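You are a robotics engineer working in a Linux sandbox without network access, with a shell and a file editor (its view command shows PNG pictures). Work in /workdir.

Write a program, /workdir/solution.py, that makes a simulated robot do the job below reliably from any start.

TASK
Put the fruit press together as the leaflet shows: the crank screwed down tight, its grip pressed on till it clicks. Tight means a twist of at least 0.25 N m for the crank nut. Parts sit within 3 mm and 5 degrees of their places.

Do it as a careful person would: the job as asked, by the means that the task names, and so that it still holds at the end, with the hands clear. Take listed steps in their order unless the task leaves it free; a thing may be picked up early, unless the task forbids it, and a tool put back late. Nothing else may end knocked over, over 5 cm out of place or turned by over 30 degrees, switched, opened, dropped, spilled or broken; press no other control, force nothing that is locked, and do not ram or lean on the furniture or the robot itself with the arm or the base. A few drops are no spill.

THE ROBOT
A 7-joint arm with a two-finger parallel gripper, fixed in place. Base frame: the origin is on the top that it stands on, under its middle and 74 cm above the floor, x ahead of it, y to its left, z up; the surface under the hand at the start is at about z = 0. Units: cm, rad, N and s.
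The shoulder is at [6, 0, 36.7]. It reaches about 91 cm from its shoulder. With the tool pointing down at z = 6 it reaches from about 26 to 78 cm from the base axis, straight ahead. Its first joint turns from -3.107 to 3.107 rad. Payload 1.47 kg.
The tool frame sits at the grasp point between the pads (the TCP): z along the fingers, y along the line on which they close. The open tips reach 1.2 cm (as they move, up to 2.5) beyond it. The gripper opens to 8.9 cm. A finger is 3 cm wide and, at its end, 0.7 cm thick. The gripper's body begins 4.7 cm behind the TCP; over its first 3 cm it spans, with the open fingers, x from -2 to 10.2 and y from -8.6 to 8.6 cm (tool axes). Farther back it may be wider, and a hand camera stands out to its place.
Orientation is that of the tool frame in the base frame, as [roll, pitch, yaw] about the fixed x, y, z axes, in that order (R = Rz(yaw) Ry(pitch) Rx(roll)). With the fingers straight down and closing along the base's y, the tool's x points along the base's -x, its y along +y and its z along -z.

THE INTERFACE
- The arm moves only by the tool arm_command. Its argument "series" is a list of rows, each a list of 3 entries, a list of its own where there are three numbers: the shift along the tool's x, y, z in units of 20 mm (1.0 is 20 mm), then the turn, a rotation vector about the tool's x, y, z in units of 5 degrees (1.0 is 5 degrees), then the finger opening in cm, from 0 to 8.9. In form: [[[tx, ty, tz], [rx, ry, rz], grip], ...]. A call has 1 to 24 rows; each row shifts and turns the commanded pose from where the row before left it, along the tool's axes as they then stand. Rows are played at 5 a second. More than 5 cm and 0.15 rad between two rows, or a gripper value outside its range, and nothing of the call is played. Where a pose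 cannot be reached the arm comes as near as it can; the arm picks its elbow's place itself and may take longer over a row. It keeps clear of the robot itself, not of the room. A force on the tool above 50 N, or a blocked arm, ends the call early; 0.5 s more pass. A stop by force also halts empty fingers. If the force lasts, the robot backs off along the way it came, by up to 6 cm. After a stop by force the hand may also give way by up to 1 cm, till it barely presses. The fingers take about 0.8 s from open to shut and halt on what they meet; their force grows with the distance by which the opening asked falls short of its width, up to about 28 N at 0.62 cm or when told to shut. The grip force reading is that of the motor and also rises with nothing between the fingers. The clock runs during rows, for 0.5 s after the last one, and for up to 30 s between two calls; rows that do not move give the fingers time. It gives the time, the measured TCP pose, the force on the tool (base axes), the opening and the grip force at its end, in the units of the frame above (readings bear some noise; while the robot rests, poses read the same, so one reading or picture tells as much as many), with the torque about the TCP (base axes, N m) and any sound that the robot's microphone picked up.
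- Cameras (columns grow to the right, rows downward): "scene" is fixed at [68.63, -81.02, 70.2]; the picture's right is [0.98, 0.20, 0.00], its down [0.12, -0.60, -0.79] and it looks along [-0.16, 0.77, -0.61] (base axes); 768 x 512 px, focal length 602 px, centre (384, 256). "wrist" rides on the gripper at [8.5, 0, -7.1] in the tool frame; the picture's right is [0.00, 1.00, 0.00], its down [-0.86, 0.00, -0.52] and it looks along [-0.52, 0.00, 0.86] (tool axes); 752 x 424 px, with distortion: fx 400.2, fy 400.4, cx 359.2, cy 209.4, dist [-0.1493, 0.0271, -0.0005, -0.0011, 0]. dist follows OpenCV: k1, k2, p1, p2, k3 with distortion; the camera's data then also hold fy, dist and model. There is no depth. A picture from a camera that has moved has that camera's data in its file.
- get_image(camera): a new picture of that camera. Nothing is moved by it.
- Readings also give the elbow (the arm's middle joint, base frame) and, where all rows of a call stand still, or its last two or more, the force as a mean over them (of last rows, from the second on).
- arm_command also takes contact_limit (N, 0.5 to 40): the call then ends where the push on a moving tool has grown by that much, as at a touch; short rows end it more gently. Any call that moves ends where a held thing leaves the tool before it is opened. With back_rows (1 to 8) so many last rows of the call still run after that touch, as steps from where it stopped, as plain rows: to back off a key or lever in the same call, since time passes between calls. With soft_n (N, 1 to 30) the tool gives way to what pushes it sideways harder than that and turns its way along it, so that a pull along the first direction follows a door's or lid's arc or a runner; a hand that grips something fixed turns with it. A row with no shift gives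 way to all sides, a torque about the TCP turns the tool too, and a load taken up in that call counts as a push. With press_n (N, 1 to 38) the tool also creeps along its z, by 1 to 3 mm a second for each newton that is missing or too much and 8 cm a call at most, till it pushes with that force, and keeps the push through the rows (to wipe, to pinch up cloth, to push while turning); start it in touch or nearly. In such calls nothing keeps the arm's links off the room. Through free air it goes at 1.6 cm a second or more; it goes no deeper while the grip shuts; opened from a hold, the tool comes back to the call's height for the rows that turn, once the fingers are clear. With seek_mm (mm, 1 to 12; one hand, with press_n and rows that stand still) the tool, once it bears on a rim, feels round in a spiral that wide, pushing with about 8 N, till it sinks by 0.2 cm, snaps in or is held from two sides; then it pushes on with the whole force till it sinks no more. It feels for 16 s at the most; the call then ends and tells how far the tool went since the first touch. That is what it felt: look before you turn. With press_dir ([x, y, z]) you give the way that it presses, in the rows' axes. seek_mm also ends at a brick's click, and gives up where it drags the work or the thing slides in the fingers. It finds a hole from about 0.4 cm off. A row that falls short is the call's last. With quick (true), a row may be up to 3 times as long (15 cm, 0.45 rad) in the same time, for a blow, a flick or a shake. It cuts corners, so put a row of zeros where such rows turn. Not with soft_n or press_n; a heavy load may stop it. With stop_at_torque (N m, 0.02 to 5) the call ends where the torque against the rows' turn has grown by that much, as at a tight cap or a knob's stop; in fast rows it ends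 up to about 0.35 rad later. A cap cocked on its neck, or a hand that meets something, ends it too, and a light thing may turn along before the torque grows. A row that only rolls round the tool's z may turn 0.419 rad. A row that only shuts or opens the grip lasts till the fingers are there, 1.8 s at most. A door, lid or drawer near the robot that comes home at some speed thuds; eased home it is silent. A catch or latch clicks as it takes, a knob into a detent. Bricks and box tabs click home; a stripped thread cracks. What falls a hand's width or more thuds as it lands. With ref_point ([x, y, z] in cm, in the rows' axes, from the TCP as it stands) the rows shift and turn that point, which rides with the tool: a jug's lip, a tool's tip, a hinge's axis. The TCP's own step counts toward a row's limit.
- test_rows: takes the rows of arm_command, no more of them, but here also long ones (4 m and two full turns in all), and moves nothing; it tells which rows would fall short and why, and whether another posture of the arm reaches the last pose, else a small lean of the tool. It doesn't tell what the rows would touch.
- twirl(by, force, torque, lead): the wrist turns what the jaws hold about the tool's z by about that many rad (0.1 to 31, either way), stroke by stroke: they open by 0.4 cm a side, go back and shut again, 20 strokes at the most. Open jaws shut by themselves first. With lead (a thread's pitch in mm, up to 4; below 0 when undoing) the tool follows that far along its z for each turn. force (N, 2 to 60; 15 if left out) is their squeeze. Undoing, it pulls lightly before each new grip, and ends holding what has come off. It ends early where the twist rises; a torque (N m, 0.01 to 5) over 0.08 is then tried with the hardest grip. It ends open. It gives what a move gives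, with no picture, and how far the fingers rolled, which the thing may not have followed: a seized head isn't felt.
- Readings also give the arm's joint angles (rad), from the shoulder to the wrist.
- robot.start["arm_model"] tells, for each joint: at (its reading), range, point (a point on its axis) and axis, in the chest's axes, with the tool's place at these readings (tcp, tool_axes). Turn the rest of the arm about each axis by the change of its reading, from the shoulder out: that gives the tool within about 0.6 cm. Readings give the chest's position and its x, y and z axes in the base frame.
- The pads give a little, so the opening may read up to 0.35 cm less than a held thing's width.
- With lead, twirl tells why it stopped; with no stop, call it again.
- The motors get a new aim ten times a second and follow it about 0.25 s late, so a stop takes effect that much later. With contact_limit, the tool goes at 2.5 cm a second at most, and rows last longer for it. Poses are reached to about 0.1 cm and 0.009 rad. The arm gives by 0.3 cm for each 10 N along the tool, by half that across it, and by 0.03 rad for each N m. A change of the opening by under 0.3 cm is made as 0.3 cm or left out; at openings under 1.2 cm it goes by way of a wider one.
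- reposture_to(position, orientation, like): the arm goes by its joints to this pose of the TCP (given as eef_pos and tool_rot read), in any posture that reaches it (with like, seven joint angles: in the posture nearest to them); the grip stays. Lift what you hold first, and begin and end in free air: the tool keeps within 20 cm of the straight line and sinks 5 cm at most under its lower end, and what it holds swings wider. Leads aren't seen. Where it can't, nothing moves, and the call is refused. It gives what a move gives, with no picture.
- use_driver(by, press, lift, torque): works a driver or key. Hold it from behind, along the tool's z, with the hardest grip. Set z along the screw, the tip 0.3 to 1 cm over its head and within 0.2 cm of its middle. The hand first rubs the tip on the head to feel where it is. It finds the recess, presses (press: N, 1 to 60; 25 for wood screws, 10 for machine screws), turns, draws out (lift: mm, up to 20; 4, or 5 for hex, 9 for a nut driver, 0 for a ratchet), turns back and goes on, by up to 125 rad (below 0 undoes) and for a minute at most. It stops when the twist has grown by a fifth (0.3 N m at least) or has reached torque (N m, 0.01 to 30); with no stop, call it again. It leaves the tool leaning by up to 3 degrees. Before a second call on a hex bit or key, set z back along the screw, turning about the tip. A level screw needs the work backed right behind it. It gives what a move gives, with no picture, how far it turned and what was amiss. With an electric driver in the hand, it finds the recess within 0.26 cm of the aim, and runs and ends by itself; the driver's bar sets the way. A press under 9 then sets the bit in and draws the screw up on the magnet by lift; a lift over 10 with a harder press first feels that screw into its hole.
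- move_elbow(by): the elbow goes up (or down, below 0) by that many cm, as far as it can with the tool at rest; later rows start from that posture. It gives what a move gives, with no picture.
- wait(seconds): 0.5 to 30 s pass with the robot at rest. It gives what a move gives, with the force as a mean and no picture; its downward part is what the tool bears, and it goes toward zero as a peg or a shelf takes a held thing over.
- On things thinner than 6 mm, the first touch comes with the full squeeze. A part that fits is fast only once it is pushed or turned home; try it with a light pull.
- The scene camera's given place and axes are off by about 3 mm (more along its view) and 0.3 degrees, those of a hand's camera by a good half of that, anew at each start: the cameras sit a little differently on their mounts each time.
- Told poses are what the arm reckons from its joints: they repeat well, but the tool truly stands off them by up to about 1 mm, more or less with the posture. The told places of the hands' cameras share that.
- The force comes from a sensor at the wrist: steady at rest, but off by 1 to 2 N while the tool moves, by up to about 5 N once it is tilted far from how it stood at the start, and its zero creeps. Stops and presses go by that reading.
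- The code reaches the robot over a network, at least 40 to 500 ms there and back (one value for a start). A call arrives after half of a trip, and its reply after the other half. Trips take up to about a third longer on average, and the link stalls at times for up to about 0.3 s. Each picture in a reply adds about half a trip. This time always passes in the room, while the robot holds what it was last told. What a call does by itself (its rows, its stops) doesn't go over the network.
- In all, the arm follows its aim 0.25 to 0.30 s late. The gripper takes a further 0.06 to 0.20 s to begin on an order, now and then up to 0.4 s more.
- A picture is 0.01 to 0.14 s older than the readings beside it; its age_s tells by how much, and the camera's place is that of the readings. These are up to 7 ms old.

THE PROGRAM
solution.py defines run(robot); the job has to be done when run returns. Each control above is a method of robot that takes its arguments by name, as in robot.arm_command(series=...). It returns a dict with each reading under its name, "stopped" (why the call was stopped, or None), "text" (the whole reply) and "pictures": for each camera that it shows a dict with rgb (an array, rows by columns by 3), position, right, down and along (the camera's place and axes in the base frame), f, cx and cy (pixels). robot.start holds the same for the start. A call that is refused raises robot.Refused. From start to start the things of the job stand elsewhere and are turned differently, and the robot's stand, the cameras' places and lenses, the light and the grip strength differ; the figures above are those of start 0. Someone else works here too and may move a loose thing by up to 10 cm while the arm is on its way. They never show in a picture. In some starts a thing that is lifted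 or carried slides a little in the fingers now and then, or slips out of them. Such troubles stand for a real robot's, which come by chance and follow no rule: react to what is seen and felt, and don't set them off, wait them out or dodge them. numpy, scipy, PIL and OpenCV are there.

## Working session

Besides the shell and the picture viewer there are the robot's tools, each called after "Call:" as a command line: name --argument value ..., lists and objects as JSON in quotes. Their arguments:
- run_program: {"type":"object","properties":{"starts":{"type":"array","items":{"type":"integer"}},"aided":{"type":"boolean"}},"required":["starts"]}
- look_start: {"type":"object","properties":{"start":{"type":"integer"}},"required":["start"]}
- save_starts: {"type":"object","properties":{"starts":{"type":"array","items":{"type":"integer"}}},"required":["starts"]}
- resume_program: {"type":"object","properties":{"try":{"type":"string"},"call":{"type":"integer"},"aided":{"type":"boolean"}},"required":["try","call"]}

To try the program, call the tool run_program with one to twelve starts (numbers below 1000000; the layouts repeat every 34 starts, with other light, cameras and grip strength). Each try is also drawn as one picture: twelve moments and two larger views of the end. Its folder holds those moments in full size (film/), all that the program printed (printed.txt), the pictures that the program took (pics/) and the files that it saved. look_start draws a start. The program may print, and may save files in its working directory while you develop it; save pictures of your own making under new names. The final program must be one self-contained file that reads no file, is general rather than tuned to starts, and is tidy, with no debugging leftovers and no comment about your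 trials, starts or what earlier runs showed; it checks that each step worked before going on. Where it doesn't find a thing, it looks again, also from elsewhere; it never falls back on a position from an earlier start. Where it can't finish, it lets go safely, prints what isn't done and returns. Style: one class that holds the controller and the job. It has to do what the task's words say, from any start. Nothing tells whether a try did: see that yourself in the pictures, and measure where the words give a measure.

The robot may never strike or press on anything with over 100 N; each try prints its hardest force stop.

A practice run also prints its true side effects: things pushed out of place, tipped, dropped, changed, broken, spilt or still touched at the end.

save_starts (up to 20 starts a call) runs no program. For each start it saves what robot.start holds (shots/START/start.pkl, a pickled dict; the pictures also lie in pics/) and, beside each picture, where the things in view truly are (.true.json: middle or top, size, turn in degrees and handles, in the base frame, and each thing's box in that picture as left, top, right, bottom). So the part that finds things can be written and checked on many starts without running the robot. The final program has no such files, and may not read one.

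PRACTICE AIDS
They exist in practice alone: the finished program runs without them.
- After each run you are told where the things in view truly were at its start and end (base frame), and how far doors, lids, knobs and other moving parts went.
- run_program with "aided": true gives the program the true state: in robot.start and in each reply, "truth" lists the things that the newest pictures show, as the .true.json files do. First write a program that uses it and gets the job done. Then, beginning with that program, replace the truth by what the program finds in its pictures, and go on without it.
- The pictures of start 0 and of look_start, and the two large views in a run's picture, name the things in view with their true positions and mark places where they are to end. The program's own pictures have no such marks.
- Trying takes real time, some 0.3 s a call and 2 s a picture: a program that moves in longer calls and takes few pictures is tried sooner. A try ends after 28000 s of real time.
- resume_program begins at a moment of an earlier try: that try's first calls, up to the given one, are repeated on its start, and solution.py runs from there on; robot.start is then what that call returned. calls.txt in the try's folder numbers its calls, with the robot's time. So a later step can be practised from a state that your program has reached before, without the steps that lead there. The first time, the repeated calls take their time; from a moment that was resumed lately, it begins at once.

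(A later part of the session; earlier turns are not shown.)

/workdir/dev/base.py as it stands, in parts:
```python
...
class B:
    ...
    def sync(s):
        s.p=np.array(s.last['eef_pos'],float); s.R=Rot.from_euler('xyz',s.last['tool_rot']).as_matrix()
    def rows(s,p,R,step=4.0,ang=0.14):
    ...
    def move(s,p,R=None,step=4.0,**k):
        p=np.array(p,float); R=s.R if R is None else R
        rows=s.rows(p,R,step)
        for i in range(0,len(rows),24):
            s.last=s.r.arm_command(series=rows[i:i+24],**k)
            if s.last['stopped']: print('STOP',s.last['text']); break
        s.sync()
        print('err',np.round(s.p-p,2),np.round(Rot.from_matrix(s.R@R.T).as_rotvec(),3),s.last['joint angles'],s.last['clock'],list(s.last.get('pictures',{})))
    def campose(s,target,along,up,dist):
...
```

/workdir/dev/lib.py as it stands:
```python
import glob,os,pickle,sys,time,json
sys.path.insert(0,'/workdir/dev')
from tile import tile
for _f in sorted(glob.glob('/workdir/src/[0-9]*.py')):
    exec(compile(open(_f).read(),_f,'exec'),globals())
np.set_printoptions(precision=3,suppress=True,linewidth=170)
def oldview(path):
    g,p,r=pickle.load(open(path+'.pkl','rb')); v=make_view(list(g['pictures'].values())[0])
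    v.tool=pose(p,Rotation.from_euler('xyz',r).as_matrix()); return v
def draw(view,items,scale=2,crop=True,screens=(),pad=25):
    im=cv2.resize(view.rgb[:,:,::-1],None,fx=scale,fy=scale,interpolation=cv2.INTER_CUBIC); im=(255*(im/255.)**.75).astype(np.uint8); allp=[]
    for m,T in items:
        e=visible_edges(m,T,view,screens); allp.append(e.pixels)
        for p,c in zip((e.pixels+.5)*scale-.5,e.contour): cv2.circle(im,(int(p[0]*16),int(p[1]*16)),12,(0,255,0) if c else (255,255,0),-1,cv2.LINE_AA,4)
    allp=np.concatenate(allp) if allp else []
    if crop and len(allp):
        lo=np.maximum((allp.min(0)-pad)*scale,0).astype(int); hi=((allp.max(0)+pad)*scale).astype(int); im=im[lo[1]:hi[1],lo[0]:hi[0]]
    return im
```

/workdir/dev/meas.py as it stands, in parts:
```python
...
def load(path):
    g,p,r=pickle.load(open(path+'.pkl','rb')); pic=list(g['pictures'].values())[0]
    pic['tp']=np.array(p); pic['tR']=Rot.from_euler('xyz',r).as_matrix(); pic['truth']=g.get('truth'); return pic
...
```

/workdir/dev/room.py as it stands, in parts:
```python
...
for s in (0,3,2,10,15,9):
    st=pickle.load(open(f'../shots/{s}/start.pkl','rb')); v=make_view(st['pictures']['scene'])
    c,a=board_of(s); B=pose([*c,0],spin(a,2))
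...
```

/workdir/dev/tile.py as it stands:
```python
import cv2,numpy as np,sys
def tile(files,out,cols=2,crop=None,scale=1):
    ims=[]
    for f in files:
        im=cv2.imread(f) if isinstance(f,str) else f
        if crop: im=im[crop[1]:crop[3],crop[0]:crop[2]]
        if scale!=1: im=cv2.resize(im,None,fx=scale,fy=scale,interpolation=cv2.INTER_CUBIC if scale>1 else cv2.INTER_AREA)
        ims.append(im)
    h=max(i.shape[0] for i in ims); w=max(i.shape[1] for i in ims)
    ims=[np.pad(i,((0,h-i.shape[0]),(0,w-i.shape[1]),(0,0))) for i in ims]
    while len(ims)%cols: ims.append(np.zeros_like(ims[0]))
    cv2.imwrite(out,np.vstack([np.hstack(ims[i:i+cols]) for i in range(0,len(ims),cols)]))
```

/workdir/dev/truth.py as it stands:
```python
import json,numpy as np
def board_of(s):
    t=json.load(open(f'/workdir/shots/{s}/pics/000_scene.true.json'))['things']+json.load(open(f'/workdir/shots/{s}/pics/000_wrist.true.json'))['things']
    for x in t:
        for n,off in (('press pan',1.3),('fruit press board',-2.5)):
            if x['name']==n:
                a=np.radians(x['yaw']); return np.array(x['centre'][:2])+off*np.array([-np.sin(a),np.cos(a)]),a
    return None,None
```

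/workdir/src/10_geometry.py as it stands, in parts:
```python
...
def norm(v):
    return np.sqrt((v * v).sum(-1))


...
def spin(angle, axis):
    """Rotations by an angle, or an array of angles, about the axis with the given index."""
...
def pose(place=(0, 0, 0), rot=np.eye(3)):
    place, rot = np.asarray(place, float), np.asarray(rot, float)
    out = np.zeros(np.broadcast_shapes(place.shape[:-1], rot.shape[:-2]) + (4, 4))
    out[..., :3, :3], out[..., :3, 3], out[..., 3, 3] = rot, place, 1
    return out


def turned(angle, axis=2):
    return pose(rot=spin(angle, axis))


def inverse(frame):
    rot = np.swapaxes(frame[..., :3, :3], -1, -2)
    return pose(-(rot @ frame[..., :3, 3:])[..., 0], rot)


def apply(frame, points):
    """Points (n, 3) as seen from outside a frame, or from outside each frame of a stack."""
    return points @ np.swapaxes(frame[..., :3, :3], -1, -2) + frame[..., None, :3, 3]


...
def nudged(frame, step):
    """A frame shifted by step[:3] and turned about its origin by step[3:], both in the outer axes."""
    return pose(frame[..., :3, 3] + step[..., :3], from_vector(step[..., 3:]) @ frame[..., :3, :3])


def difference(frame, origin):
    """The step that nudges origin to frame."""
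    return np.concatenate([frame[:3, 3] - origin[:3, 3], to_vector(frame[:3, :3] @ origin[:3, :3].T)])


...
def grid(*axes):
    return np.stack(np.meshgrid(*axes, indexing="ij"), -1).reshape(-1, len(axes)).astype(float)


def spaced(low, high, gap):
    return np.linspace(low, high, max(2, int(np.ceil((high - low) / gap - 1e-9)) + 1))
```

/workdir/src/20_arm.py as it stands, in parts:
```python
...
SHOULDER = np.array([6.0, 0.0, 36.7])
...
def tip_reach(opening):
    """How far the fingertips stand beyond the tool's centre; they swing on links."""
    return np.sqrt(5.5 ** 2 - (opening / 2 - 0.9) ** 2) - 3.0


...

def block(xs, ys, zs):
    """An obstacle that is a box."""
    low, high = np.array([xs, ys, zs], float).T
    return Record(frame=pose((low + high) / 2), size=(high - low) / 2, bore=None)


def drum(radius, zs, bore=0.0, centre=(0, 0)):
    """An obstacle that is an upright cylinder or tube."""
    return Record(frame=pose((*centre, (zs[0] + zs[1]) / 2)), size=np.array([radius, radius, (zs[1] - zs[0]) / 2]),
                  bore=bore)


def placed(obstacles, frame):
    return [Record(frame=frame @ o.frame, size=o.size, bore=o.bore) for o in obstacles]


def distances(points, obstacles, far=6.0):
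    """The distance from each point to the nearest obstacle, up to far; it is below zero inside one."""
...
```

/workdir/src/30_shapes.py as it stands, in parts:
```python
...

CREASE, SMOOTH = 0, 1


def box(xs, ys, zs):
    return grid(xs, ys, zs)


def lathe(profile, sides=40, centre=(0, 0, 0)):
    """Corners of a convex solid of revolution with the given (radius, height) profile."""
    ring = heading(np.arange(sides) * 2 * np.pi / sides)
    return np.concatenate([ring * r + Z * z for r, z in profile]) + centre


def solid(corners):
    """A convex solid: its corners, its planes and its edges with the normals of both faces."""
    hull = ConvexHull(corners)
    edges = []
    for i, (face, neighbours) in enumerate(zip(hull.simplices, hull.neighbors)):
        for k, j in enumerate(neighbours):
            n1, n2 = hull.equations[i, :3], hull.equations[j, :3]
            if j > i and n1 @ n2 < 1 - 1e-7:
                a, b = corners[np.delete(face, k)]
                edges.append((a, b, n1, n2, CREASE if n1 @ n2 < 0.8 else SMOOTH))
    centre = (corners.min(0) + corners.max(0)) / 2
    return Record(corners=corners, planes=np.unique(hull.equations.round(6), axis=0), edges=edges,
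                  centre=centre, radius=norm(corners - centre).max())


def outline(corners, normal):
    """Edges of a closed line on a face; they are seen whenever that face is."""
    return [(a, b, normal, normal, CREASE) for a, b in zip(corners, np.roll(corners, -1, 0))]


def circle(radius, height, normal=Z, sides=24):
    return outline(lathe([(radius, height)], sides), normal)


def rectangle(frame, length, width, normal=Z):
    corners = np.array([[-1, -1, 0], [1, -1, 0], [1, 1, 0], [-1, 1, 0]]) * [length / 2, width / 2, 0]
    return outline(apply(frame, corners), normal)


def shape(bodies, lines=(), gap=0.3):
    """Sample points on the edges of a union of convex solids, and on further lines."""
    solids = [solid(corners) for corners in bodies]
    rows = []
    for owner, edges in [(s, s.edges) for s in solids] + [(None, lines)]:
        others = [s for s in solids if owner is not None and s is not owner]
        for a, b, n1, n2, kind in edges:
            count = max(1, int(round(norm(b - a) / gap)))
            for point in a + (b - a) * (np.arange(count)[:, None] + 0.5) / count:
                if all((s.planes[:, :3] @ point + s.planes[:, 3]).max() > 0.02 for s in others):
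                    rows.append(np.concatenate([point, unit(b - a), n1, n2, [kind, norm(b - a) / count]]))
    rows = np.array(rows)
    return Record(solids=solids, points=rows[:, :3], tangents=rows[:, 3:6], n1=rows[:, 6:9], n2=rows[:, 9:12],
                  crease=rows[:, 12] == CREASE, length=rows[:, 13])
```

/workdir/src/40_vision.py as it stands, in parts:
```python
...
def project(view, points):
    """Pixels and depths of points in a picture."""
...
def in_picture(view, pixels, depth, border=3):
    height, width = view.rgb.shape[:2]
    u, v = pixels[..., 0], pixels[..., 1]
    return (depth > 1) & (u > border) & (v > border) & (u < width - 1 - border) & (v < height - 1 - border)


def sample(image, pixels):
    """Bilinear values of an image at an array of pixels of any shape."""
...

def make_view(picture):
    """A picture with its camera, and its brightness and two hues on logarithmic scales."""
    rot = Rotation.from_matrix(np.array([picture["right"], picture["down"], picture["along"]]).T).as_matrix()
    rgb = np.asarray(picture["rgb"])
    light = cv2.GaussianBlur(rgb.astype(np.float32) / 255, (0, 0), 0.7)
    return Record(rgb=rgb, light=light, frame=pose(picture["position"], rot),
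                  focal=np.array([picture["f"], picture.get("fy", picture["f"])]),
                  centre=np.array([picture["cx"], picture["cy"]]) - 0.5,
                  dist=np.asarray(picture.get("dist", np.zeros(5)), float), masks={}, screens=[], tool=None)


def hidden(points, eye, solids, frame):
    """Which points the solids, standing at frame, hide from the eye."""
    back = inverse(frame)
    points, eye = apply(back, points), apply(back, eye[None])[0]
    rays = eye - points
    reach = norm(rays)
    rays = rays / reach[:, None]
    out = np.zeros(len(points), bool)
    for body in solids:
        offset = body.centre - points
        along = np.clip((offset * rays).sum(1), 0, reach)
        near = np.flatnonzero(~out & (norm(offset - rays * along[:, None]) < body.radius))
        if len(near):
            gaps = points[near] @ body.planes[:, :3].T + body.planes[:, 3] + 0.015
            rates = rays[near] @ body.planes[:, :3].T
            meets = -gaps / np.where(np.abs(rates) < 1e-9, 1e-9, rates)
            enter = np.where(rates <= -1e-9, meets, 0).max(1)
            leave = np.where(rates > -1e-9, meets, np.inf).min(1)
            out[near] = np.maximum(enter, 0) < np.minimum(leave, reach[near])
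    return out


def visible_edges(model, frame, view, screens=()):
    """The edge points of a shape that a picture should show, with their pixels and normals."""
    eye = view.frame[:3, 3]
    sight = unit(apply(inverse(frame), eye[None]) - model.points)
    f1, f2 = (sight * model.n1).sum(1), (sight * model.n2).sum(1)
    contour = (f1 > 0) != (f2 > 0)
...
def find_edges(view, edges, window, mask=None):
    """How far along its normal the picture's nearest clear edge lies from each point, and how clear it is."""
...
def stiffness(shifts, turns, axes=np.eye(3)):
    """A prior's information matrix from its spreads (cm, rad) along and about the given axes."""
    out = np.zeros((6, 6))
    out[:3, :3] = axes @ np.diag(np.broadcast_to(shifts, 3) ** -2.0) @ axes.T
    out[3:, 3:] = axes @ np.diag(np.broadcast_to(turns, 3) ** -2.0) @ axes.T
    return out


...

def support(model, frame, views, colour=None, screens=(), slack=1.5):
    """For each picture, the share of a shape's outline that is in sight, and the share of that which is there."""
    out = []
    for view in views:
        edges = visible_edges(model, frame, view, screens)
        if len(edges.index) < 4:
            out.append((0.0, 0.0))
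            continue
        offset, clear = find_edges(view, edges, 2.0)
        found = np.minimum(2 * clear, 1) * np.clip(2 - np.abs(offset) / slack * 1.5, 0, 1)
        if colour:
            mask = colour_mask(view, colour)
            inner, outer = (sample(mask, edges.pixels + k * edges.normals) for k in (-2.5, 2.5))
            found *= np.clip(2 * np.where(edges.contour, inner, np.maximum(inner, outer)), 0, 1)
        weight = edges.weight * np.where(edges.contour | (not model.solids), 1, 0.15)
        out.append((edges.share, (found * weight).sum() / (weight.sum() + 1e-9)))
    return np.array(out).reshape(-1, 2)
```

View /workdir/dev/a.png

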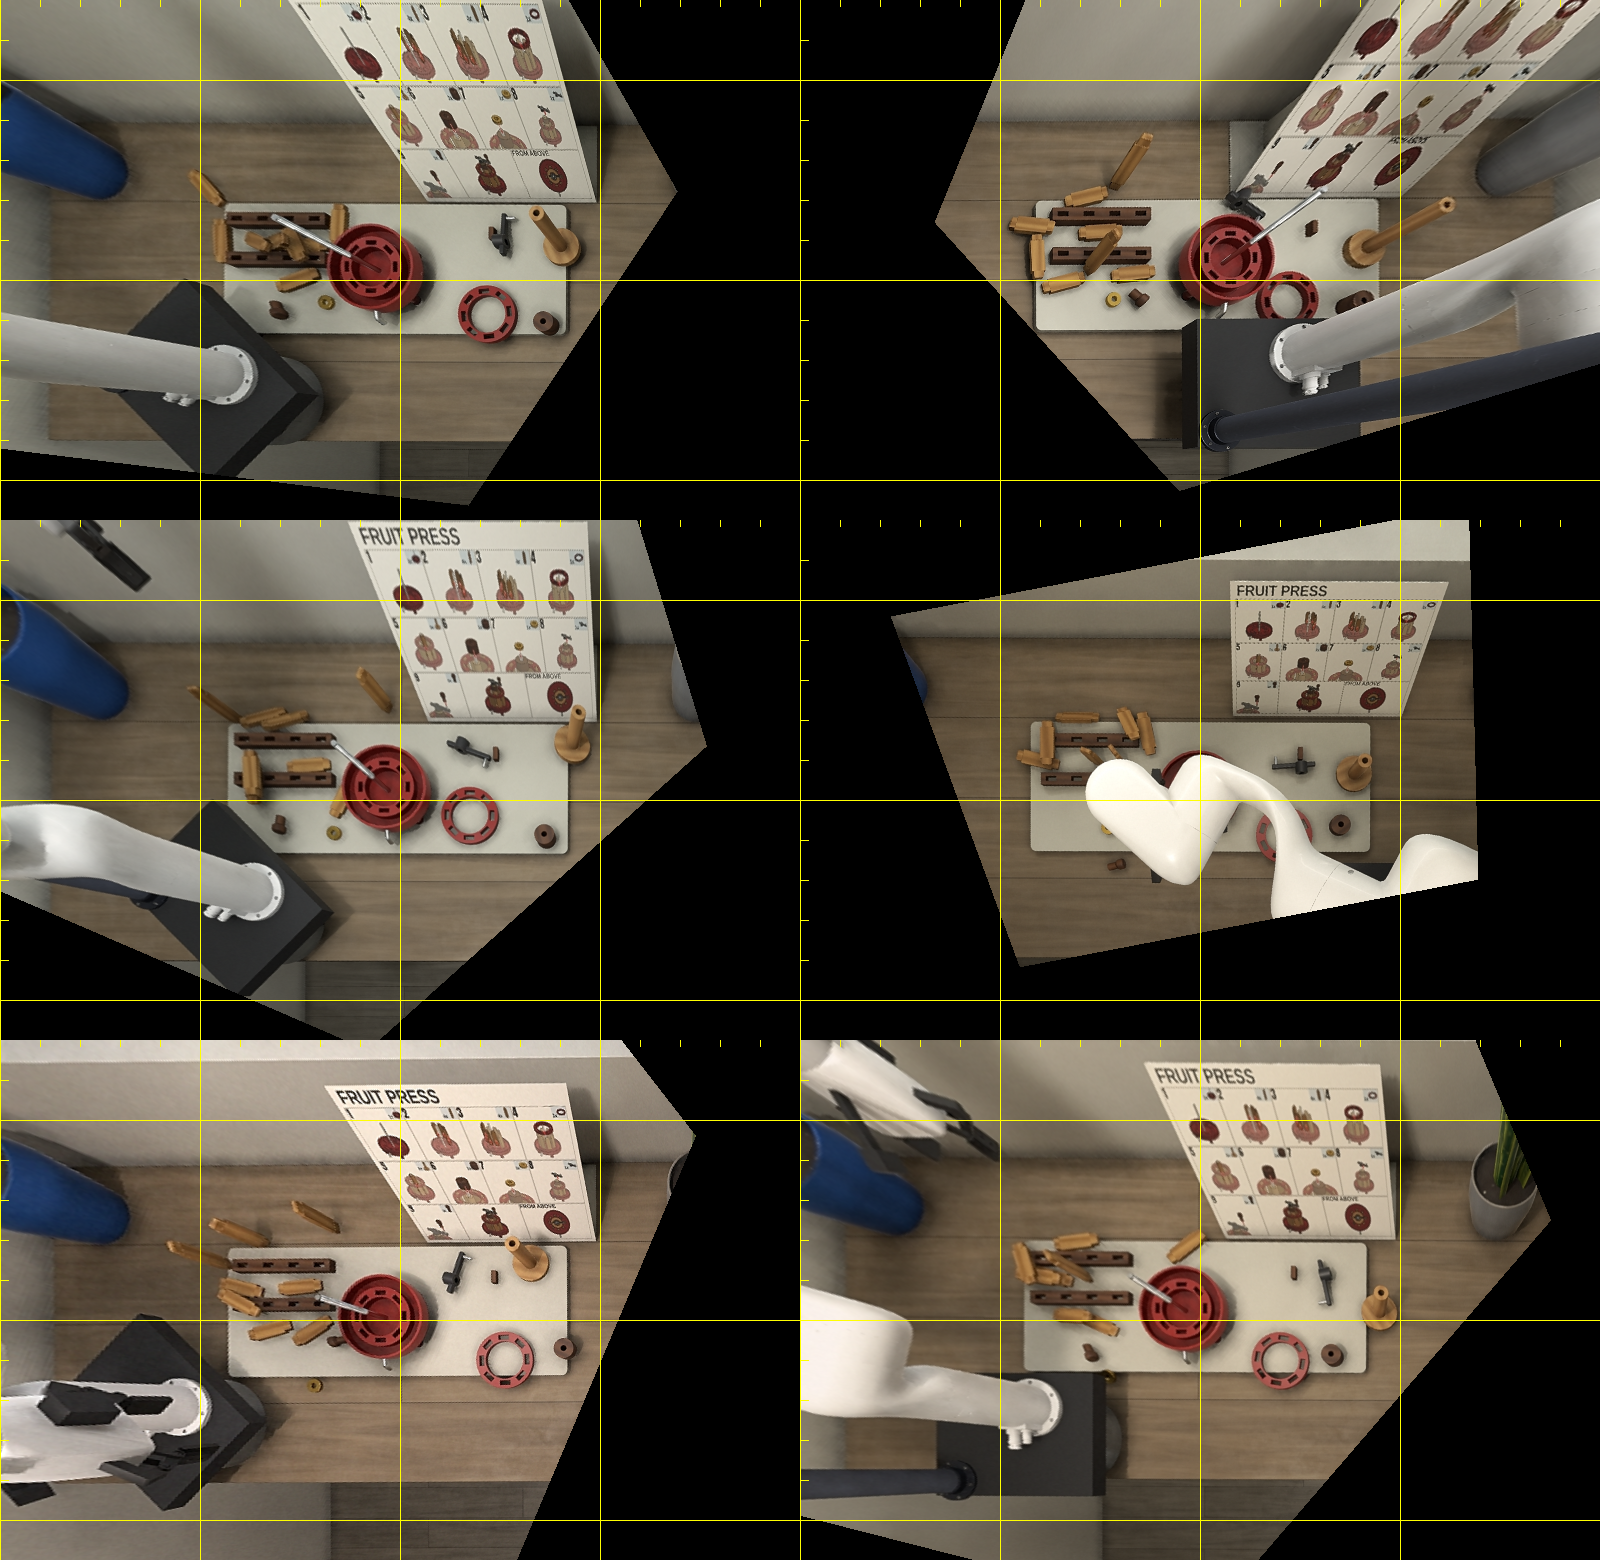

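```bash
cd /workdir/dev; cat > t0.py <<'E'
from lib import *
M=[]
for s in range(34):
    st=pickle.load(open(f'../shots/{s}/start.pkl','rb')); v=make_view(st['pictures']['wrist'])
    T=pose(st['eef_pos'],Rotation.from_euler('xyz',st['tool_rot']).as_matrix()); m=inverse(T)@v.frame
    sc=make_view(st['pictures']['scene'])
    if s<12: print(s,m[:3,3],m[:3,2],v.focal,v.rgb.shape,sc.rgb.shape,sc.focal,sc.dist,T[:3,3],np.array(st['joint angles']))
print(st.keys()); print(st['pictures']['wrist'].keys()); print(repr(st['tool_rot']),repr(st['eef_pos']))
E
python3 t0.py; ls ../runs/006_start1/pics | head -5; cat ../runs/006_start1/pics/001*.json; head -c 600 ../runs/006_start1/calls.txt
```

```text
0 [ 8.54   0.011 -7.03 ] [-0.517 -0.     0.856] [400.2 400.4] (424, 752, 3) (512, 768, 3) [602.2 602.2] [0. 0. 0. 0. 0.] [37.11 14.21 37.08] [ 1.199 -0.588 -0.621  2.34  -0.34   1.312 -2.391]
1 [ 8.586  0.006 -7.047] [-0.517 -0.     0.856] [400.2 400.4] (424, 752, 3) (512, 768, 3) [640.6 640.6] [0. 0. 0. 0. 0.] [ 44.88 -11.4   33.9 ] [-1.799 -0.874  1.161  2.18   0.789  1.454  2.203]
2 [ 8.54  -0.059 -7.08 ] [-0.517  0.001  0.856] [400.2 400.4] (424, 752, 3) (512, 768, 3) [571.4 571.4] [0. 0. 0. 0. 0.] [40.41 22.56 38.63] [ 0.86  -0.234 -0.251  2.107 -0.061  1.262 -2.51 ]
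3 [ 8.46  -0.048 -7.08 ] [-0.518  0.001  0.856] [400.2 400.4] (424, 752, 3) (512, 768, 3) [666.6 666.6] [0. 0. 0. 0. 0.] [45.72  6.94 35.04] [ 1.599 -0.749 -1.126  2.173 -0.674  1.396 -2.398]
4 [ 8.48  -0.026 -7.08 ] [-0.516  0.     0.856] [400.2 400.4] (424, 752, 3) (512, 768, 3) [537.6 537.6] [0. 0. 0. 0. 0.] [46.06  4.79 29.63] [ 1.499 -0.635 -1.213  2.29  -0.644  1.187 -2.505]
5 [ 8.52   0.051 -7.07 ] [-0.516 -0.003  0.856] [400.2 400.4] (424, 752, 3) (512, 768, 3) [592.4 592.4] [0. 0. 0. 0. 0.] [ 42.41 -31.34  30.26] [-0.559  0.059 -0.155  2.044  0.01   1.038  2.423]
6 [ 8.484 -0.059 -7.043] [-0.518  0.     0.856] [400.2 400.4] (424, 752, 3) (512, 768, 3) [599.1 599.1] [0. 0. 0. 0. 0.] [ 39.78 -23.64  39.38] [-0.981 -0.237  0.332  2.084  0.079  1.285  2.461]
7 [ 8.48   0.049 -7.07 ] [-0.519  0.001  0.854] [400.2 400.4] (424, 752, 3) (512, 768, 3) [586. 586.] [0. 0. 0. 0. 0.] [50.79  5.36 32.87] [ 1.85  -0.953 -1.299  2.03  -0.904  1.51  -2.339]
8 [ 8.434  0.004 -7.033] [-0.519  0.     0.855] [400.2 400.4] (424, 752, 3) (512, 768, 3) [598.6 598.6] [0. 0. 0. 0. 0.] [ 32.67 -35.97  29.25] [-0.948 -0.033  0.016  2.183 -0.002  0.991  2.21 ]
9 [ 8.494  0.031 -7.053] [-0.516  0.     0.856] [400.2 400.4] (424, 752, 3) (512, 768, 3) [487.9 487.9] [0. 0. 0. 0. 0.] [ 44.77 -11.55  32.18] [-1.833 -0.927  1.194  2.206  0.845  1.454  2.161]
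10 [ 8.57   0.033 -7.05 ] [-0.517  0.002  0.856] [400.2 400.4] (424, 752, 3) (512, 768, 3) [703.4 703.4] [0. 0. 0. 0. 0.] [ 42.58 -15.34  38.29] [-0.822 -0.297  0.375  2.161  0.113  1.26   2.646]
11 [ 8.61  -0.021 -7.01 ] [-0.519 -0.001  0.855] [400.2 400.4] (424, 752, 3) (512, 768, 3) [646.1 646.1] [0. 0. 0. 0. 0.] [45.49  8.75 31.02] [ 1.578 -0.627 -1.18   2.265 -0.616  1.216 -2.421]
dict_keys(['stopped', 'text', 'clock', 'eef_pos', 'tool_rot', 'wrist_force', 'moment', 'gripper_width', 'grasp_force', 'joint angles', 'elbow', 'chest position', 'chest axes', 'pictures', 'arm_model'])
dict_keys(['position', 'right', 'down', 'along', 'f', 'cx', 'cy', 'fy', 'dist', 'model', 'age_s', 'rgb'])
[3.141, 0.0, 3.141] [9.94, -47.09, 37.77]
000_scene.json
000_scene.png
000_wrist.json
000_wrist.png
002_wrist.json
1 1.3 s reposture_to
2 1.4 s get_image
3 4.3 s reposture_to
4 4.4 s get_image
5 7.4 s reposture_to
6 8.2 s arm_command
7 8.3 s get_image
8 9.2 s arm_command
9 10.5 s reposture_to
10 10.6 s get_image
11 12.6 s reposture_to
12 12.7 s get_image
13 19.0 s reposture_to
14 20.6 s arm_command
15 20.7 s get_image
16 22.0 s arm_command
17 24.1 s reposture_to
18 25.6 s arm_command
19 25.6 s get_image
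20 26.9 s arm_command
21 32.0 s reposture_to
22 33.4 s arm_command
23 33.5 s get_image
24 34.7 s arm_command
25 36.8 s reposture_to
26 38.6 s arm_command
27 38.7 s get_image
28 40.4 s arm_command
29 46.9 s cat: '../runs/006_start1/pics/001*.json': No such file or directory
```

```bash
cd /workdir/src; python3 - <<'E'
s=open('30_shapes.py').read()
s=s.replace("CREASE, SMOOTH = 0, 1\n\n\ndef box(xs, ys, zs):\n    return grid(xs, ys, zs)\n\n\n","\n")
s=s.replace("edges.append((a, b, n1, n2, CREASE if n1 @ n2 < 0.8 else SMOOTH))","edges.append((a, b, n1, n2, n1 @ n2 < 0.8))")
s=s.replace("its edges with the normals of both faces.","its edges (ends, both normals, whether it is a crease).")
s=s.replace("(a, b, normal, normal, CREASE)","(a, b, normal, normal, True)")
s=s.replace("for a, b, n1, n2, kind in edges","for a, b, n1, n2, crease in edges").replace("[kind, norm","[crease, norm").replace("rows[:, 12] == CREASE","rows[:, 12] > 0")
s=s.rstrip()+'''


def spread_out(points, count):
    """The indices of some points that lie as far from each other as they can."""
    chosen, gaps = [], norm(points - points.mean(0))
    for k in range(min(count, len(points))):
        chosen.append(gaps.argmax())
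        reach = norm(points - points[chosen[-1]])
        gaps = np.minimum(gaps, reach) if k else reach
    return np.array(chosen)


'''
open('30_shapes.py','w').write(s)
E
cat > 33_fixtures.py <<'E'
# ---------------------------------------------------------------------------------------- the workplace
# The board's frame has its origin on the table under the spindle, x along the board and y away from the spout.

BOARD_TOP, RACK_TOP, SLOT_TOP, SPINDLE_TOP = 1.4, 3.1, 6.47, 20.8
SLOT_RADIUS = 5.48
RACK_ROWS = (4.45, 13.7)


def slot_lines(length, width, height):
    """The edges of a band with eight slots."""
    centres = [turned(k * np.pi / 4) @ pose((0, SLOT_RADIUS, height)) for k in range(8)]
    return sum((rectangle(centre, length, width) for centre in centres), circle(4.54, height, sides=48))


RACK_BOXES = [((-39.0, -15.8), (y - 1.48, y + 1.48), (BOARD_TOP, RACK_TOP)) for y in RACK_ROWS]
REST_BOX = ((23.5, 24.7), (9.1, 12.1), (BOARD_TOP, 2.85))
BOARD_BOX = ((-42, 42), (-13.5, 18.5), (0, BOARD_TOP))
BOARD = shape([grid(*sides) for sides in [BOARD_BOX, REST_BOX] + RACK_BOXES], gap=0.6)
PAN = shape([lathe([(0.6, 5), (0.6, SPINDLE_TOP - 0.35), (0.5, SPINDLE_TOP)])],
            slot_lines(2.48, 1.08, SLOT_TOP) + circle(6.87, SLOT_TOP, sides=48)
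            + circle(9.15, SLOT_TOP + 0.16, sides=96) + circle(9.75, SLOT_TOP + 0.16, sides=96), gap=0.37)
PAN_SOLIDS = [solid(lathe([(8.5, 2.8), (9.7, 4.0), (9.7, SLOT_TOP - 0.05)], 24)), solid(lathe([(0.6, 5), (0.6, 20.7)], 12))]
BOARD_BULK = [block(*sides) for sides in [BOARD_BOX, REST_BOX] + RACK_BOXES]
PAN_BULK = [drum(9.8, (BOARD_TOP, 6.65), 9.1), drum(6.87, (BOARD_TOP, SLOT_TOP), 4.54), drum(9.8, (BOARD_TOP, 4.0)),
            drum(0.6, (4, SPINDLE_TOP)), block((-0.8, 0.8), (-12.6, -9), (BOARD_TOP, 5))]
SURROUNDINGS = [block((-150, 150), (39, 60), (0, 28)), block((-150, -62), (12, 60), (0, 75)),
                block((62, 150), (12, 60), (0, 75)), block((-150, -84), (-150, 60), (0, 120))]

# The leaflet's frame has its origin in the middle of its lower edge; it leans back on a prop.
LEAFLET_LEAN = 26.2 * DEG
LEAFLET_SHEET = turned(-LEAFLET_LEAN, 0)
LEAFLET = shape([], rectangle(LEAFLET_SHEET @ pose((0, 0, 14.75), spin(np.pi / 2, 0)), 42, 29.5, -LEAFLET_SHEET[:3, 1]), 0.8)
LEAFLET_SOLIDS = [solid(np.vstack([grid((-21, 21), (0, 19), [0]), grid((-21, 21), [13], [26.4])]))]
LEAFLET_BULK = (placed([block((-21.3, 21.3), (-0.2, 1), (0, 29.8))], LEAFLET_SHEET)
                + [block((-21.3, 21.3), (3, 20), (0, 6)), block((-21.3, 21.3), (7, 20), (0, 14)),
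                   block((-21.3, 21.3), (11, 20), (0, 22))])
STAND_SOLIDS = [solid(grid((-15, 13.4), (-13.4, 22), (7, 10))), solid(lathe([(6, 10), (6, 42)], 12, (*SHOULDER[:2], 0)))]


E
python3 - <<'E'
s=open('40_vision.py').read()
a=s.index('def make_view'); b=s.index('def hidden')
s=s[:a]+'''def make_view(picture):
    """A picture with its camera. White is the colour of the board, screens are solids that hide things."""
    rot = Rotation.from_matrix(np.array([picture["right"], picture["down"], picture["along"]]).T).as_matrix()
    rgb = np.asarray(picture["rgb"])
    light = cv2.GaussianBlur(rgb.astype(np.float32) / 255, (0, 0), 0.7)
    bright = light[light.min(2) > np.percentile(light.min(2), 80)]
    return Record(rgb=rgb, light=light, frame=pose(picture["position"], rot), white=np.median(bright, 0),
                  focal=np.array([picture["f"], picture.get("fy", picture["f"])]),
                  centre=np.array([picture["cx"], picture["cy"]]) - 0.5,
                  dist=np.asarray(picture.get("dist", np.zeros(5)), float), maps={}, screens=[])


def ramp(values, zero, one):
    return np.clip((values - zero) / (one - zero), 0, 1)


def colour_mask(view, colour):
    """For each pixel, from 0 to 1, how well it matches a material."""
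    if colour not in view.maps:
        logs = np.log(cv2.GaussianBlur(view.light, (0, 0), 0.8) / view.white + np.float32(0.015))
        red, yellow, level = logs[..., 0] - logs[..., 1], logs[..., 1] - logs[..., 2], logs.max(2)
        terms = {"red": lambda: [ramp(red, 0.55, 0.75), ramp(yellow, 0.45, 0.3)],
                 "oak": lambda: [ramp(yellow, 0.3, 0.42), ramp(red, 0.16, 0.24), ramp(red, 0.7, 0.55)],
                 "brass": lambda: [ramp(yellow, 0.5, 0.7), ramp(red, 0.4, 0.3)],
                 "brown": lambda: [ramp(red, 0.24, 0.32), ramp(red, 0.85, 0.7), ramp(yellow, 0.45, 0.35)],
                 "iron": lambda: [ramp(level, -0.5, -0.8), ramp(red + yellow, 0.2, 0.1)],
                 "plain": lambda: [ramp(red + yellow, 0.3, 0.15), ramp(level, -1.0, -0.6)]}
        view.maps[colour] = np.minimum.reduce(terms[colour]()).astype(np.float32)
    return view.maps[colour]


def look_up(view, image, points, outside=np.nan):
    """The values of an image where points of the room show in it."""
    pixels, depth = project(view, points)
    return np.where(in_picture(view, pixels, depth), sample(image, pixels), outside)


'''+s[b:]
a=s.index('def fit'); b=s.index('def support')
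s=s[:a]+'''def edge_equations(model, frame, view, window, colour=None, screens=()):
    """Edge points, how their pixels move with them, how far they ought to move, and their weights."""
    edges = visible_edges(model, frame, view, screens)
    if len(edges.index) < 4:
        return np.zeros((0, 3)), np.zeros((0, 3)), np.zeros(0), np.zeros(0)
    offsets, clear = find_edges(view, edges, window, colour and colour_mask(view, colour))
    moved = project(view, edges.points + 0.01 * np.eye(3)[:, None])[0] - edges.pixels
    weights = clear * edges.weight * np.where(edges.contour, 1, 0.6)
    return edges.points, (moved * edges.normals).sum(2).T * 100, offsets, weights


def motion_rows(points, gradients, origin):
    return np.hstack([gradients, np.cross(points - origin, gradients)])


def robust_step(equations, window, hold, away):
    """The step that best meets edge equations (rows, offsets, weights) and a prior, heeding outliers little."""
    rows, offsets, weights = (np.concatenate(column) for column in zip(*equations))
    step = np.zeros(len(away))
    damping = np.kron(np.eye(len(away) // 6), stiffness(0.1 * window, 0.04 * window))
    for scale in (window, 0.5 * window, 0.35 * window):
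        robust = weights / (1 + ((offsets - rows @ step) / scale) ** 2) ** 2 / max(0.3 * window, 0.7) ** 2
        step = np.linalg.solve(rows.T @ (rows * robust[:, None]) + hold + damping,
                               rows.T @ (robust * offsets) - hold @ away)
    return step


def fit(model, frame, views, colour=None, windows=(8, 6, 4, 3, 2, 2, 1.5), prior=None, screens=()):
    """Moves a shape onto the edges in the pictures. A prior is a pose with its information matrix."""
    anchor, hold = prior or (frame, stiffness(3.0, 1.0))
    for window in windows:
        found = [edge_equations(model, frame, view, window, colour, screens) for view in views]
        equations = [(motion_rows(points, gradients, frame[:3, 3]), *rest) for points, gradients, *rest in found]
        frame = nudged(frame, robust_step(equations, window, hold, difference(frame, anchor)))
    return frame


def calibrate(model, frame, views, windows=(6, 5, 4, 3, 2, 2, 1.5, 1.5)):
    """The pose of a level shape on the table, and the error of the camera's mount in the camera's axes."""
    anchor, error, hold = pose(frame[:3, 3] * [1, 1, 0], frame[:3, :3]), np.zeros(6), np.zeros((12, 12))
    hold[:6, :6], hold[6:, 6:] = stiffness(np.array([2, 2, 0.02]), np.array([0.001, 0.001, 1])), stiffness(0.1, 0.002)
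    for window in windows:
        equations = []
        for view in views:
            moved = Record(**{**vars(view), "frame": view.frame @ nudged(np.eye(4), error)})
            points, gradients, *rest = edge_equations(model, frame, moved, window)
            own = motion_rows(points, gradients, moved.frame[:3, 3]) @ np.kron(np.eye(2), view.frame[:3, :3])
            equations.append((np.hstack([motion_rows(points, gradients, frame[:3, 3]), -own]), *rest))
        step = robust_step(equations, window, hold, np.concatenate([difference(frame, anchor), error]))
        frame, error = nudged(frame, step[:6]), error + step[6:]
    return frame, nudged(np.eye(4), error)


'''+s[b:]
s=s.replace("weight = edges.weight * np.where(edges.contour | (not model.solids), 1, 0.15)","weight = edges.weight * np.where(edges.contour, 1, 0.2)")
open('40_vision.py','w').write(s)
s=open('20_arm.py').read()
s=s.replace('''def block(xs, ys, zs):''','''def finger_solids(opening):
    """Convex solids over the fingers and their links, for what they hide from the hand's camera."""
    half, tip = opening / 2, tip_reach(opening)
    pad = np.vstack([grid((-1.55, 1.55), (half, half + 0.8), (tip - 4.1, tip + 0.03)),
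                     grid((-1, 1), [half + 1.45], (tip - 4.1, tip - 0.8))])
    link = grid((-1.5, 1.5), (half + 0.2, half + 3.5), (tip - 7.5, tip - 3.8))
    return [solid(corners * [1, side, 1]) for corners in (pad, link) for side in (1, -1)]


def block(xs, ys, zs):''')
open('20_arm.py','w').write(s)
E
cat > 44_board.py <<'E'
def find_board(views):
    """The board's frame, roughly, from the red of the pan and the pale board around it; None if the pan is hidden."""
    disc = np.vstack([lathe([(r, SLOT_TOP)], count) for r, count in ((1.5, 6), (3.5, 12), (6, 12), (8.5, 16))])
    places = grid(np.arange(-60, 90), np.arange(-80, 80), [0])
    reds = np.max([look_up(view, colour_mask(view, "red"), places[:, None] + disc, 0).mean(1) for view in views], 0)
    if reds.max() < 0.8:
        return None
    place = places[reds > reds.max() - 0.02]
    place = place[norm(place - places[reds.argmax()]) < 4].mean(0)
    frames = pose(place, spin(np.arange(0, 360, 1.5) * DEG, 2))
    frames = frames[apply(inverse(frames), SHOULDER[None])[:, 0, 1] < 0]
    spots = grid(np.arange(-48, 48.1, 1.5), np.arange(-19, 24.1, 1.5), [BOARD_TOP / 2])
    gap = distances(spots, BOARD_BULK[:1])
    sign = np.where(gap < 0, 1, -1) * (np.abs(gap) > 0.6) * (norm(spots) > 14)
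    merit = sum((look_up(view, colour_mask(view, "plain"), apply(frames, spots), 0.5) - 0.5) @ sign for view in views)
    return frames[merit.argmax()]


def find_leaflet(board, views):
    """The leaflet's frame, from its bright sheet behind the board, and how well its edges match."""
    guesses = grid(np.arange(-45, 45.1, 1.5), np.arange(16, 32.1, 1.0), np.arange(-20, 21, 5) * DEG)
    frames = board @ pose(guesses * [1, 1, 0], spin(guesses[:, 2], 2))
    rim = spread_out(LEAFLET.points, 40)
    outward = np.cross(LEAFLET.tangents[rim], LEAFLET.n1[rim])
    merit = 0
    for view in views:
        level = np.log(cv2.GaussianBlur(view.light.mean(2), (0, 0), 1.5) + 0.02)
        inner, outer = (look_up(view, level, apply(frames, LEAFLET.points[rim] + k * outward)) for k in (-0.8, 1.2))
        merit = merit + np.nan_to_num(np.clip(inner - outer, -0.25, 0.25)).mean(1)
    hold = stiffness(np.array([2, 2, 0.1]), np.array([0.005, 0.005, 0.2]))
    fits = [fit(LEAFLET, frame, views, prior=(frame, hold)) for frame in frames[np.argsort(-merit)[:6]]]
    found = [support(LEAFLET, frame, views, slack=3).prod(1).max() for frame in fits]
    return fits[np.argmax(found)], max(found)


E
cd ../dev; cat > t1.py <<'E'
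from lib import *
from truth import board_of
ims=[]
for s in range(34):
    st=pickle.load(open(f'../shots/{s}/start.pkl','rb')); vs=[make_view(st['pictures'][c]) for c in ('scene','wrist')]
    t=time.time(); B=find_board(vs[:1]); c,a=board_of(s)
    if B is None: print(s,'none',c,a); continue
    yaw=np.arctan2(B[1,0],B[0,0]); t1=time.time()
    L,q=find_leaflet(B,vs[:1]); l=inverse(B)@L
    print(s,B[:2,3],round(yaw/DEG,1),None if c is None else (B[:2,3]-c,round((yaw-a)/DEG,1)),'leaf',l[:3,3],round(np.arctan2(l[1,0],l[0,0])/DEG,1),round(q,2),'t %.1f %.1f'%(t1-t,time.time()-t1))
E
python3 t1.py
```

```text
0 [42.  -0.5] -46.5 (array([-0.419, -0.519]), np.float64(-1.5)) leaf [27.532 22.089  0.192] 1.0 0.97 t 0.3 0.1
1 [43.  0.] -49.5 (array([ 0.581, -0.019]), np.float64(-4.5)) leaf [27.719 23.545  0.323] 5.8 0.98 t 0.2 0.1
2 [43.  -0.5] -46.5 (array([ 0.581, -0.519]), np.float64(-1.5)) leaf [26.766 21.56   0.227] 1.4 0.99 t 0.2 0.1
3 [29.667 11.   ] -55.5 (array([-0.333,  1.   ]), np.float64(34.5)) leaf [44.757 24.574  0.002] -20.2 0.54 t 0.2 0.1
4 [ 29.667 -31.   ] -90.0 None leaf [26.861 22.702  0.122] 0.9 0.9 t 0.1 0.1
5 none [ 30. -35.] -1.5707963267948966
6 [43.6  0.2] -135.0 (array([1.181, 0.219]), np.float64(0.0)) leaf [26.978 23.157  0.012] -2.4 0.88 t 0.3 0.1
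7 [42.75 -1.  ] -48.0 (array([ 0.331, -1.019]), np.float64(-3.0)) leaf [25.671 23.201  0.12 ] 3.1 0.99 t 0.2 0.1
8 [ 29. -31.] -90.0 (array([-1., -1.]), np.float64(-0.0)) leaf [27.026 22.709  0.265] 0.2 1.0 t 0.2 0.1
9 [ 29.6 -30.2] -90.0 (array([-0.4, -0.2]), np.float64(-0.0)) leaf [27.791 22.079  0.029] 1.2 0.95 t 0.2 0.1
10 none [ 40. -30.] -3.141592653589793
11 none [42.419  0.019] -0.7853981633974483
12 [46. 24.] -4.5 (array([ 1., -1.]), np.float64(-4.5)) leaf [25.088 24.231  0.155] 5.0 0.99 t 0.2 0.2
13 [ 29.  -30.5] -91.5 None leaf [26.672 22.951  0.033] 3.5 0.93 t 0.3 0.1
14 [ 50. -15.] -43.5 (array([ 0.481, -0.819]), np.float64(1.5)) leaf [27.875 20.535  0.308] -1.5 0.94 t 0.2 0.1
15 [ 49.667 -15.667] -46.5 (array([ 0.147, -1.486]), np.float64(-1.5)) leaf [25.941 23.036  0.03 ] 2.3 0.89 t 0.2 0.1
16 [ 49.333 -14.667] -37.5 None leaf [30.534 18.852  0.192] -7.7 0.99 t 0.2 0.1
17 none [ 30. -20.] -1.5707963267948966
18 [42. -1.] -48.0 (array([-0.419, -1.019]), np.float64(-3.0)) leaf [26.543 23.816  0.25 ] 2.6 0.98 t 0.2 0.1
19 [ 31.    -30.333] -91.5 (array([ 1.   , -0.333]), np.float64(-1.5)) leaf [27.346 22.509  0.033] 3.2 0.92 t 0.3 0.1
20 [43. -2.] -46.5 None leaf [26.363 21.813  0.116] 1.4 0.96 t 0.2 0.1
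21 [ 29.  -30.5] -91.5 None leaf [26.44  23.24   0.035] 2.2 0.89 t 0.2 0.1
22 [ 28. -11.] -90.0 (array([-2., -1.]), np.float64(-0.0)) leaf [26.775 22.125  0.2  ] 0.2 0.98 t 0.2 0.1
23 [46. -4.] -45.0 (array([ 0.081, -0.419]), np.float64(-0.0)) leaf [27.254 21.944  0.165] -0.2 0.89 t 0.1 0.1
24 [36. -8.] -123.0 (array([ 0.681, -0.981]), np.float64(12.0)) leaf [33.248 16.614  0.013] -7.2 0.91 t 0.1 0.1
25 [47.  -3.5] -46.5 None leaf [26.271 22.368  0.003] 2.6 0.87 t 0.3 0.1
26 [ 29.25 -30.75] -90.0 (array([-0.75, -0.75]), np.float64(-0.0)) leaf [26.363 22.901  0.036] 1.2 0.9 t 0.2 0.1
27 [41.6 -1.2] -48.0 (array([-0.819, -1.219]), np.float64(-3.0)) leaf [26.949 24.068  0.215] 2.4 0.99 t 0.2 0.2
28 [ 29.333 -41.   ] -91.5 (array([-0.667, -1.   ]), np.float64(-1.5)) leaf [27.842 23.117  0.082] 0.6 0.8 t 0.1 0.1
29 [42.  1.] -132.0 (array([-0.419,  1.019]), np.float64(3.0)) leaf [31.702 21.353  0.001] -3.1 0.89 t 0.2 0.1
30 [28.667 31.667] -90.0 (array([-1.333,  1.667]), np.float64(-0.0)) leaf [35.083 25.771  0.081] 5.1 0.74 t 0.2 0.1
31 [29.333 30.   ] -90.0 (array([-0.667,  0.   ]), np.float64(-0.0)) leaf [30.658 23.168  0.018] -1.5 0.96 t 0.3 0.1
32 [42.  0.] -49.5 None leaf [30.039 24.995  0.316] 4.3 0.99 t 0.2 0.1
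33 [ 29.667 -30.   ] -66.0 (array([-0.333,  0.   ]), np.float64(24.0)) leaf [39.125 22.745 -0.025] -24.0 0.56 t 0.1 0.1
```

```bash
cd /workdir/src; cat > 44_board.py <<'E'
def find_pan(views):
    """Roughly where the pan's axis meets the table, from its red disc; None if no picture shows it."""
    disc = np.vstack([lathe([(r, SLOT_TOP)], count) for r, count in ((1.5, 6), (3.5, 12), (6, 12), (8.5, 16))])
    places = grid(np.arange(-60, 90), np.arange(-80, 80), [0])
    reds = np.max([look_up(view, colour_mask(view, "red"), places[:, None] + disc, 0).mean(1) for view in views], 0)
    best = (reds > reds.max() - 0.02) & (norm(places - places[reds.argmax()]) < 4)
    return places[best].mean(0) if reds.max() > 0.8 else None


def paleness(frames, rim, outward, views):
    """For each frame, how much paler the pictures are just inside a rim than just outside it."""
    merit = 0
    for view in views:
        logs = np.log(cv2.GaussianBlur(view.light, (0, 0), 1.5) + 0.02)
        inner, outer = (look_up(view, 2 * logs[..., 1] - logs[..., 0], apply(frames, rim + k * outward)) for k in (-1, 1))
        merit = merit + np.nan_to_num(np.clip(inner - outer, -0.3, 0.3)).mean(1)
    return merit


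def best_fit(model, frames, merit, views, screens=()):
    """Fits a level shape from the most promising frames. Gives the best result and how well its edges match."""
    hold = stiffness(np.array([2, 2, 0.1]), np.array([0.005, 0.005, 0.2]))
    fits = [fit(model, frame, views, None, (10, 8, 6, 4, 3, 2), (frame, hold), screens)
            for frame in frames[np.argsort(-merit)[:5]]]
    found = [support(model, frame, views, None, screens, 3).prod(1).max() for frame in fits]
    return fits[np.argmax(found)], max(found)


def find_board(pan, views):
    """The board's frame. It lies about the pan, with the spout's side toward the robot."""
    guesses = grid((-1.5, 0, 1.5), (-1.5, 0, 1.5), np.arange(0, 360, 1.5) * DEG)
    frames = pose(pan + guesses * [1, 1, 0], spin(guesses[:, 2], 2))
    frames = frames[apply(inverse(frames), SHOULDER[None])[:, 0, 1] < 0]
    sides = [(grid(spaced(-40, 40, 3), [y], [1]), way * Y) for y, way in zip(BOARD_BOX[1], (-1, 1))]
    sides += [(grid([x], spaced(-11, 16, 3), [1]), way * X) for x, way in zip(BOARD_BOX[0], (-1, 1))]
    rim, outward = np.vstack([s for s, _ in sides]), np.vstack([way + 0 * s for s, way in sides])
    return best_fit(BOARD, frames, paleness(frames, rim, 2 * outward, views), views, [(PAN_SOLIDS, pose(pan))])


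def find_leaflet(board, views):
    """The leaflet's frame. It stands behind the board."""
    guesses = grid(np.arange(-45, 45.1, 1.5), np.arange(16, 32.1, 1.0), np.arange(-20, 21, 5) * DEG)
    frames = board @ pose(guesses * [1, 1, 0], spin(guesses[:, 2], 2))
    rim = spread_out(LEAFLET.points, 40)
    outward = np.cross(LEAFLET.tangents[rim], LEAFLET.n1[rim])
    return best_fit(LEAFLET, frames, paleness(frames, LEAFLET.points[rim], outward, views), views)


E
cd ../dev; cat > t1.py <<'E'
from lib import *
from truth import board_of
ims=[]
for s in range(34):
    st=pickle.load(open(f'../shots/{s}/start.pkl','rb')); vs=[make_view(st['pictures'][c]) for c in ('scene','wrist')]
    t=time.time(); p=find_pan(vs); c,a=board_of(s)
    if p is None: print(s,'none',c,a); continue
    B,qb=find_board(p,vs)
    yaw=np.arctan2(B[1,0],B[0,0]); t1=time.time()
    L,q=find_leaflet(B,vs[:1]); l=inverse(B)@L
    print(s,B[:2,3],round(yaw/DEG,1),round(qb,2),None if c is None else (B[:2,3]-c,float(round((yaw-a)/DEG,1))),'leaf',l[:3,3],round(np.arctan2(l[1,0],l[0,0])/DEG,1),round(q,2),'t %.1f %.1f'%(t1-t,time.time()-t1))
    if s in (0,3,12,30): ims.append(draw(vs[0],[(BOARD,B),(LEAFLET,L)],1,False))
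tile(ims,'a.png',2)
E
python3 t1.py
```

```text
0 [42.763 -0.22 ] -45.0 0.89 (array([ 0.344, -0.24 ]), 0.0) leaf [27.573 20.693  0.287] -0.3 1.0 t 0.6 0.1
1 [42.678 -0.076] -44.8 0.8 (array([ 0.259, -0.096]), 0.2) leaf [29.793 22.427  0.055] 3.9 0.91 t 0.5 0.1
2 [42.701 -0.347] -45.9 0.83 (array([ 0.281, -0.367]), -0.9) leaf [27.265 21.559  0.279] 1.5 0.99 t 0.5 0.1
3 [30.012  9.497] -90.0 0.79 (array([ 0.012, -0.503]), -0.0) leaf [28.264 22.004  0.002] 0.6 0.93 t 0.5 0.1
4 [ 30.718 -30.558] -89.9 0.89 None leaf [27.577 20.664  0.296] -0.1 0.99 t 0.5 0.1
5 none [ 30. -35.] -1.5707963267948966
6 [43.237  0.311] -135.0 0.9 (array([0.817, 0.33 ]), 0.0) leaf [26.079 21.967  0.027] -0.5 0.94 t 0.5 0.1
7 [43.111  0.354] -46.6 0.78 (array([0.692, 0.335]), -1.6) leaf [27.013 21.288  0.063] 1.5 0.99 t 0.7 0.1
8 [ 30.308 -30.909] -90.3 0.87 (array([ 0.308, -0.909]), -0.3) leaf [27.18  22.24   0.006] 2.8 0.92 t 0.6 0.1
9 [ 30.688 -29.348] -90.3 0.93 (array([0.688, 0.652]), -0.3) leaf [28.352 21.639  0.046] 2.3 0.91 t 0.5 0.1
10 none [ 40. -30.] -3.141592653589793
11 none [42.419  0.019] -0.7853981633974483
12 [44.693 24.981] 0.0 0.89 (array([-0.307, -0.019]), 0.0) leaf [28.198 21.465  0.334] 0.4 0.98 t 0.5 0.1
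13 [ 30.098 -29.367] -89.8 0.96 None leaf [28.354 21.516  0.051] 2.2 0.92 t 0.5 0.2
14 [ 50.007 -14.623] -44.8 0.94 (array([ 0.488, -0.442]), 0.2) leaf [27.476 22.208  0.093] 1.3 0.86 t 0.6 0.1
15 [ 49.623 -15.016] -44.5 0.96 (array([ 0.104, -0.836]), 0.5) leaf [27.085 21.977  0.015] 0.6 0.9 t 0.5 0.1
16 [ 49.838 -14.022] -45.4 0.93 None leaf [27.425 22.4    0.397] 1.0 1.0 t 0.5 0.1
17 none [ 30. -20.] -1.5707963267948966
18 [42.083  0.289] -45.0 0.88 (array([-0.336,  0.269]), -0.0) leaf [28.49  21.511  0.383] -0.3 0.97 t 0.5 0.1
19 [ 31.076 -30.34 ] -89.4 0.9 (array([ 1.076, -0.34 ]), 0.6) leaf [27.694 22.257  0.069] 0.1 0.87 t 0.5 0.1
20 [42.287 -0.833] -44.0 0.79 None leaf [28.574 20.573  0.24 ] -1.0 0.99 t 0.6 0.1
21 [ 29.617 -29.969] -90.0 0.93 None leaf [27.401 22.054  0.063] 1.0 0.88 t 0.7 0.1
22 [ 29.504 -10.441] -90.4 0.85 (array([-0.496, -0.441]), -0.4) leaf [27.375 20.228  0.015] 0.1 0.89 t 0.5 0.1
23 [46.011 -3.065] -44.9 0.9 (array([0.092, 0.516]), 0.1) leaf [27.917 21.148  0.317] 0.8 0.99 t 0.6 0.1
24 [35.841 -7.834] -134.8 0.86 (array([ 0.522, -0.815]), 0.2) leaf [28.292 21.694  0.102] 0.2 0.9 t 0.5 0.1
25 [46.365 -2.509] -45.6 0.89 None leaf [27.509 22.274  0.173] 2.0 0.89 t 0.5 0.1
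26 [ 29.635 -30.092] -89.9 0.96 (array([-0.365, -0.092]), 0.1) leaf [27.249 22.501  0.042] 1.1 0.88 t 0.5 0.1
27 [42.869 -0.092] -45.0 0.84 (array([ 0.449, -0.112]), -0.0) leaf [28.25  21.77  -0.003] 1.8 0.94 t 0.5 0.1
28 [ 30.398 -40.245] -89.4 0.86 (array([ 0.398, -0.245]), 0.6) leaf [28.721 23.323  0.108] 1.1 0.8 t 0.4 0.2
29 [41.764 -0.124] -135.0 0.88 (array([-0.655, -0.104]), 0.0) leaf [29.241 22.21   0.072] -0.7 0.89 t 0.6 0.1
30 [30.24  29.933] -90.1 0.85 (array([ 0.24 , -0.067]), -0.1) leaf [32.867 22.099  0.028] 9.0 0.75 t 0.5 0.1
31 [30.155 29.222] -90.0 0.94 (array([ 0.155, -0.778]), -0.0) leaf [30.128 22.652  0.033] -1.4 0.92 t 0.4 0.1
32 [43.276 -0.856] -44.8 0.85 None leaf [30.537 22.123  0.058] 0.6 1.0 t 0.5 0.1
33 [ 29.741 -30.392] -89.7 0.94 (array([-0.259, -0.392]), 0.3) leaf [27.917 22.444  0.057] 0.6 0.89 t 0.5 0.1
```

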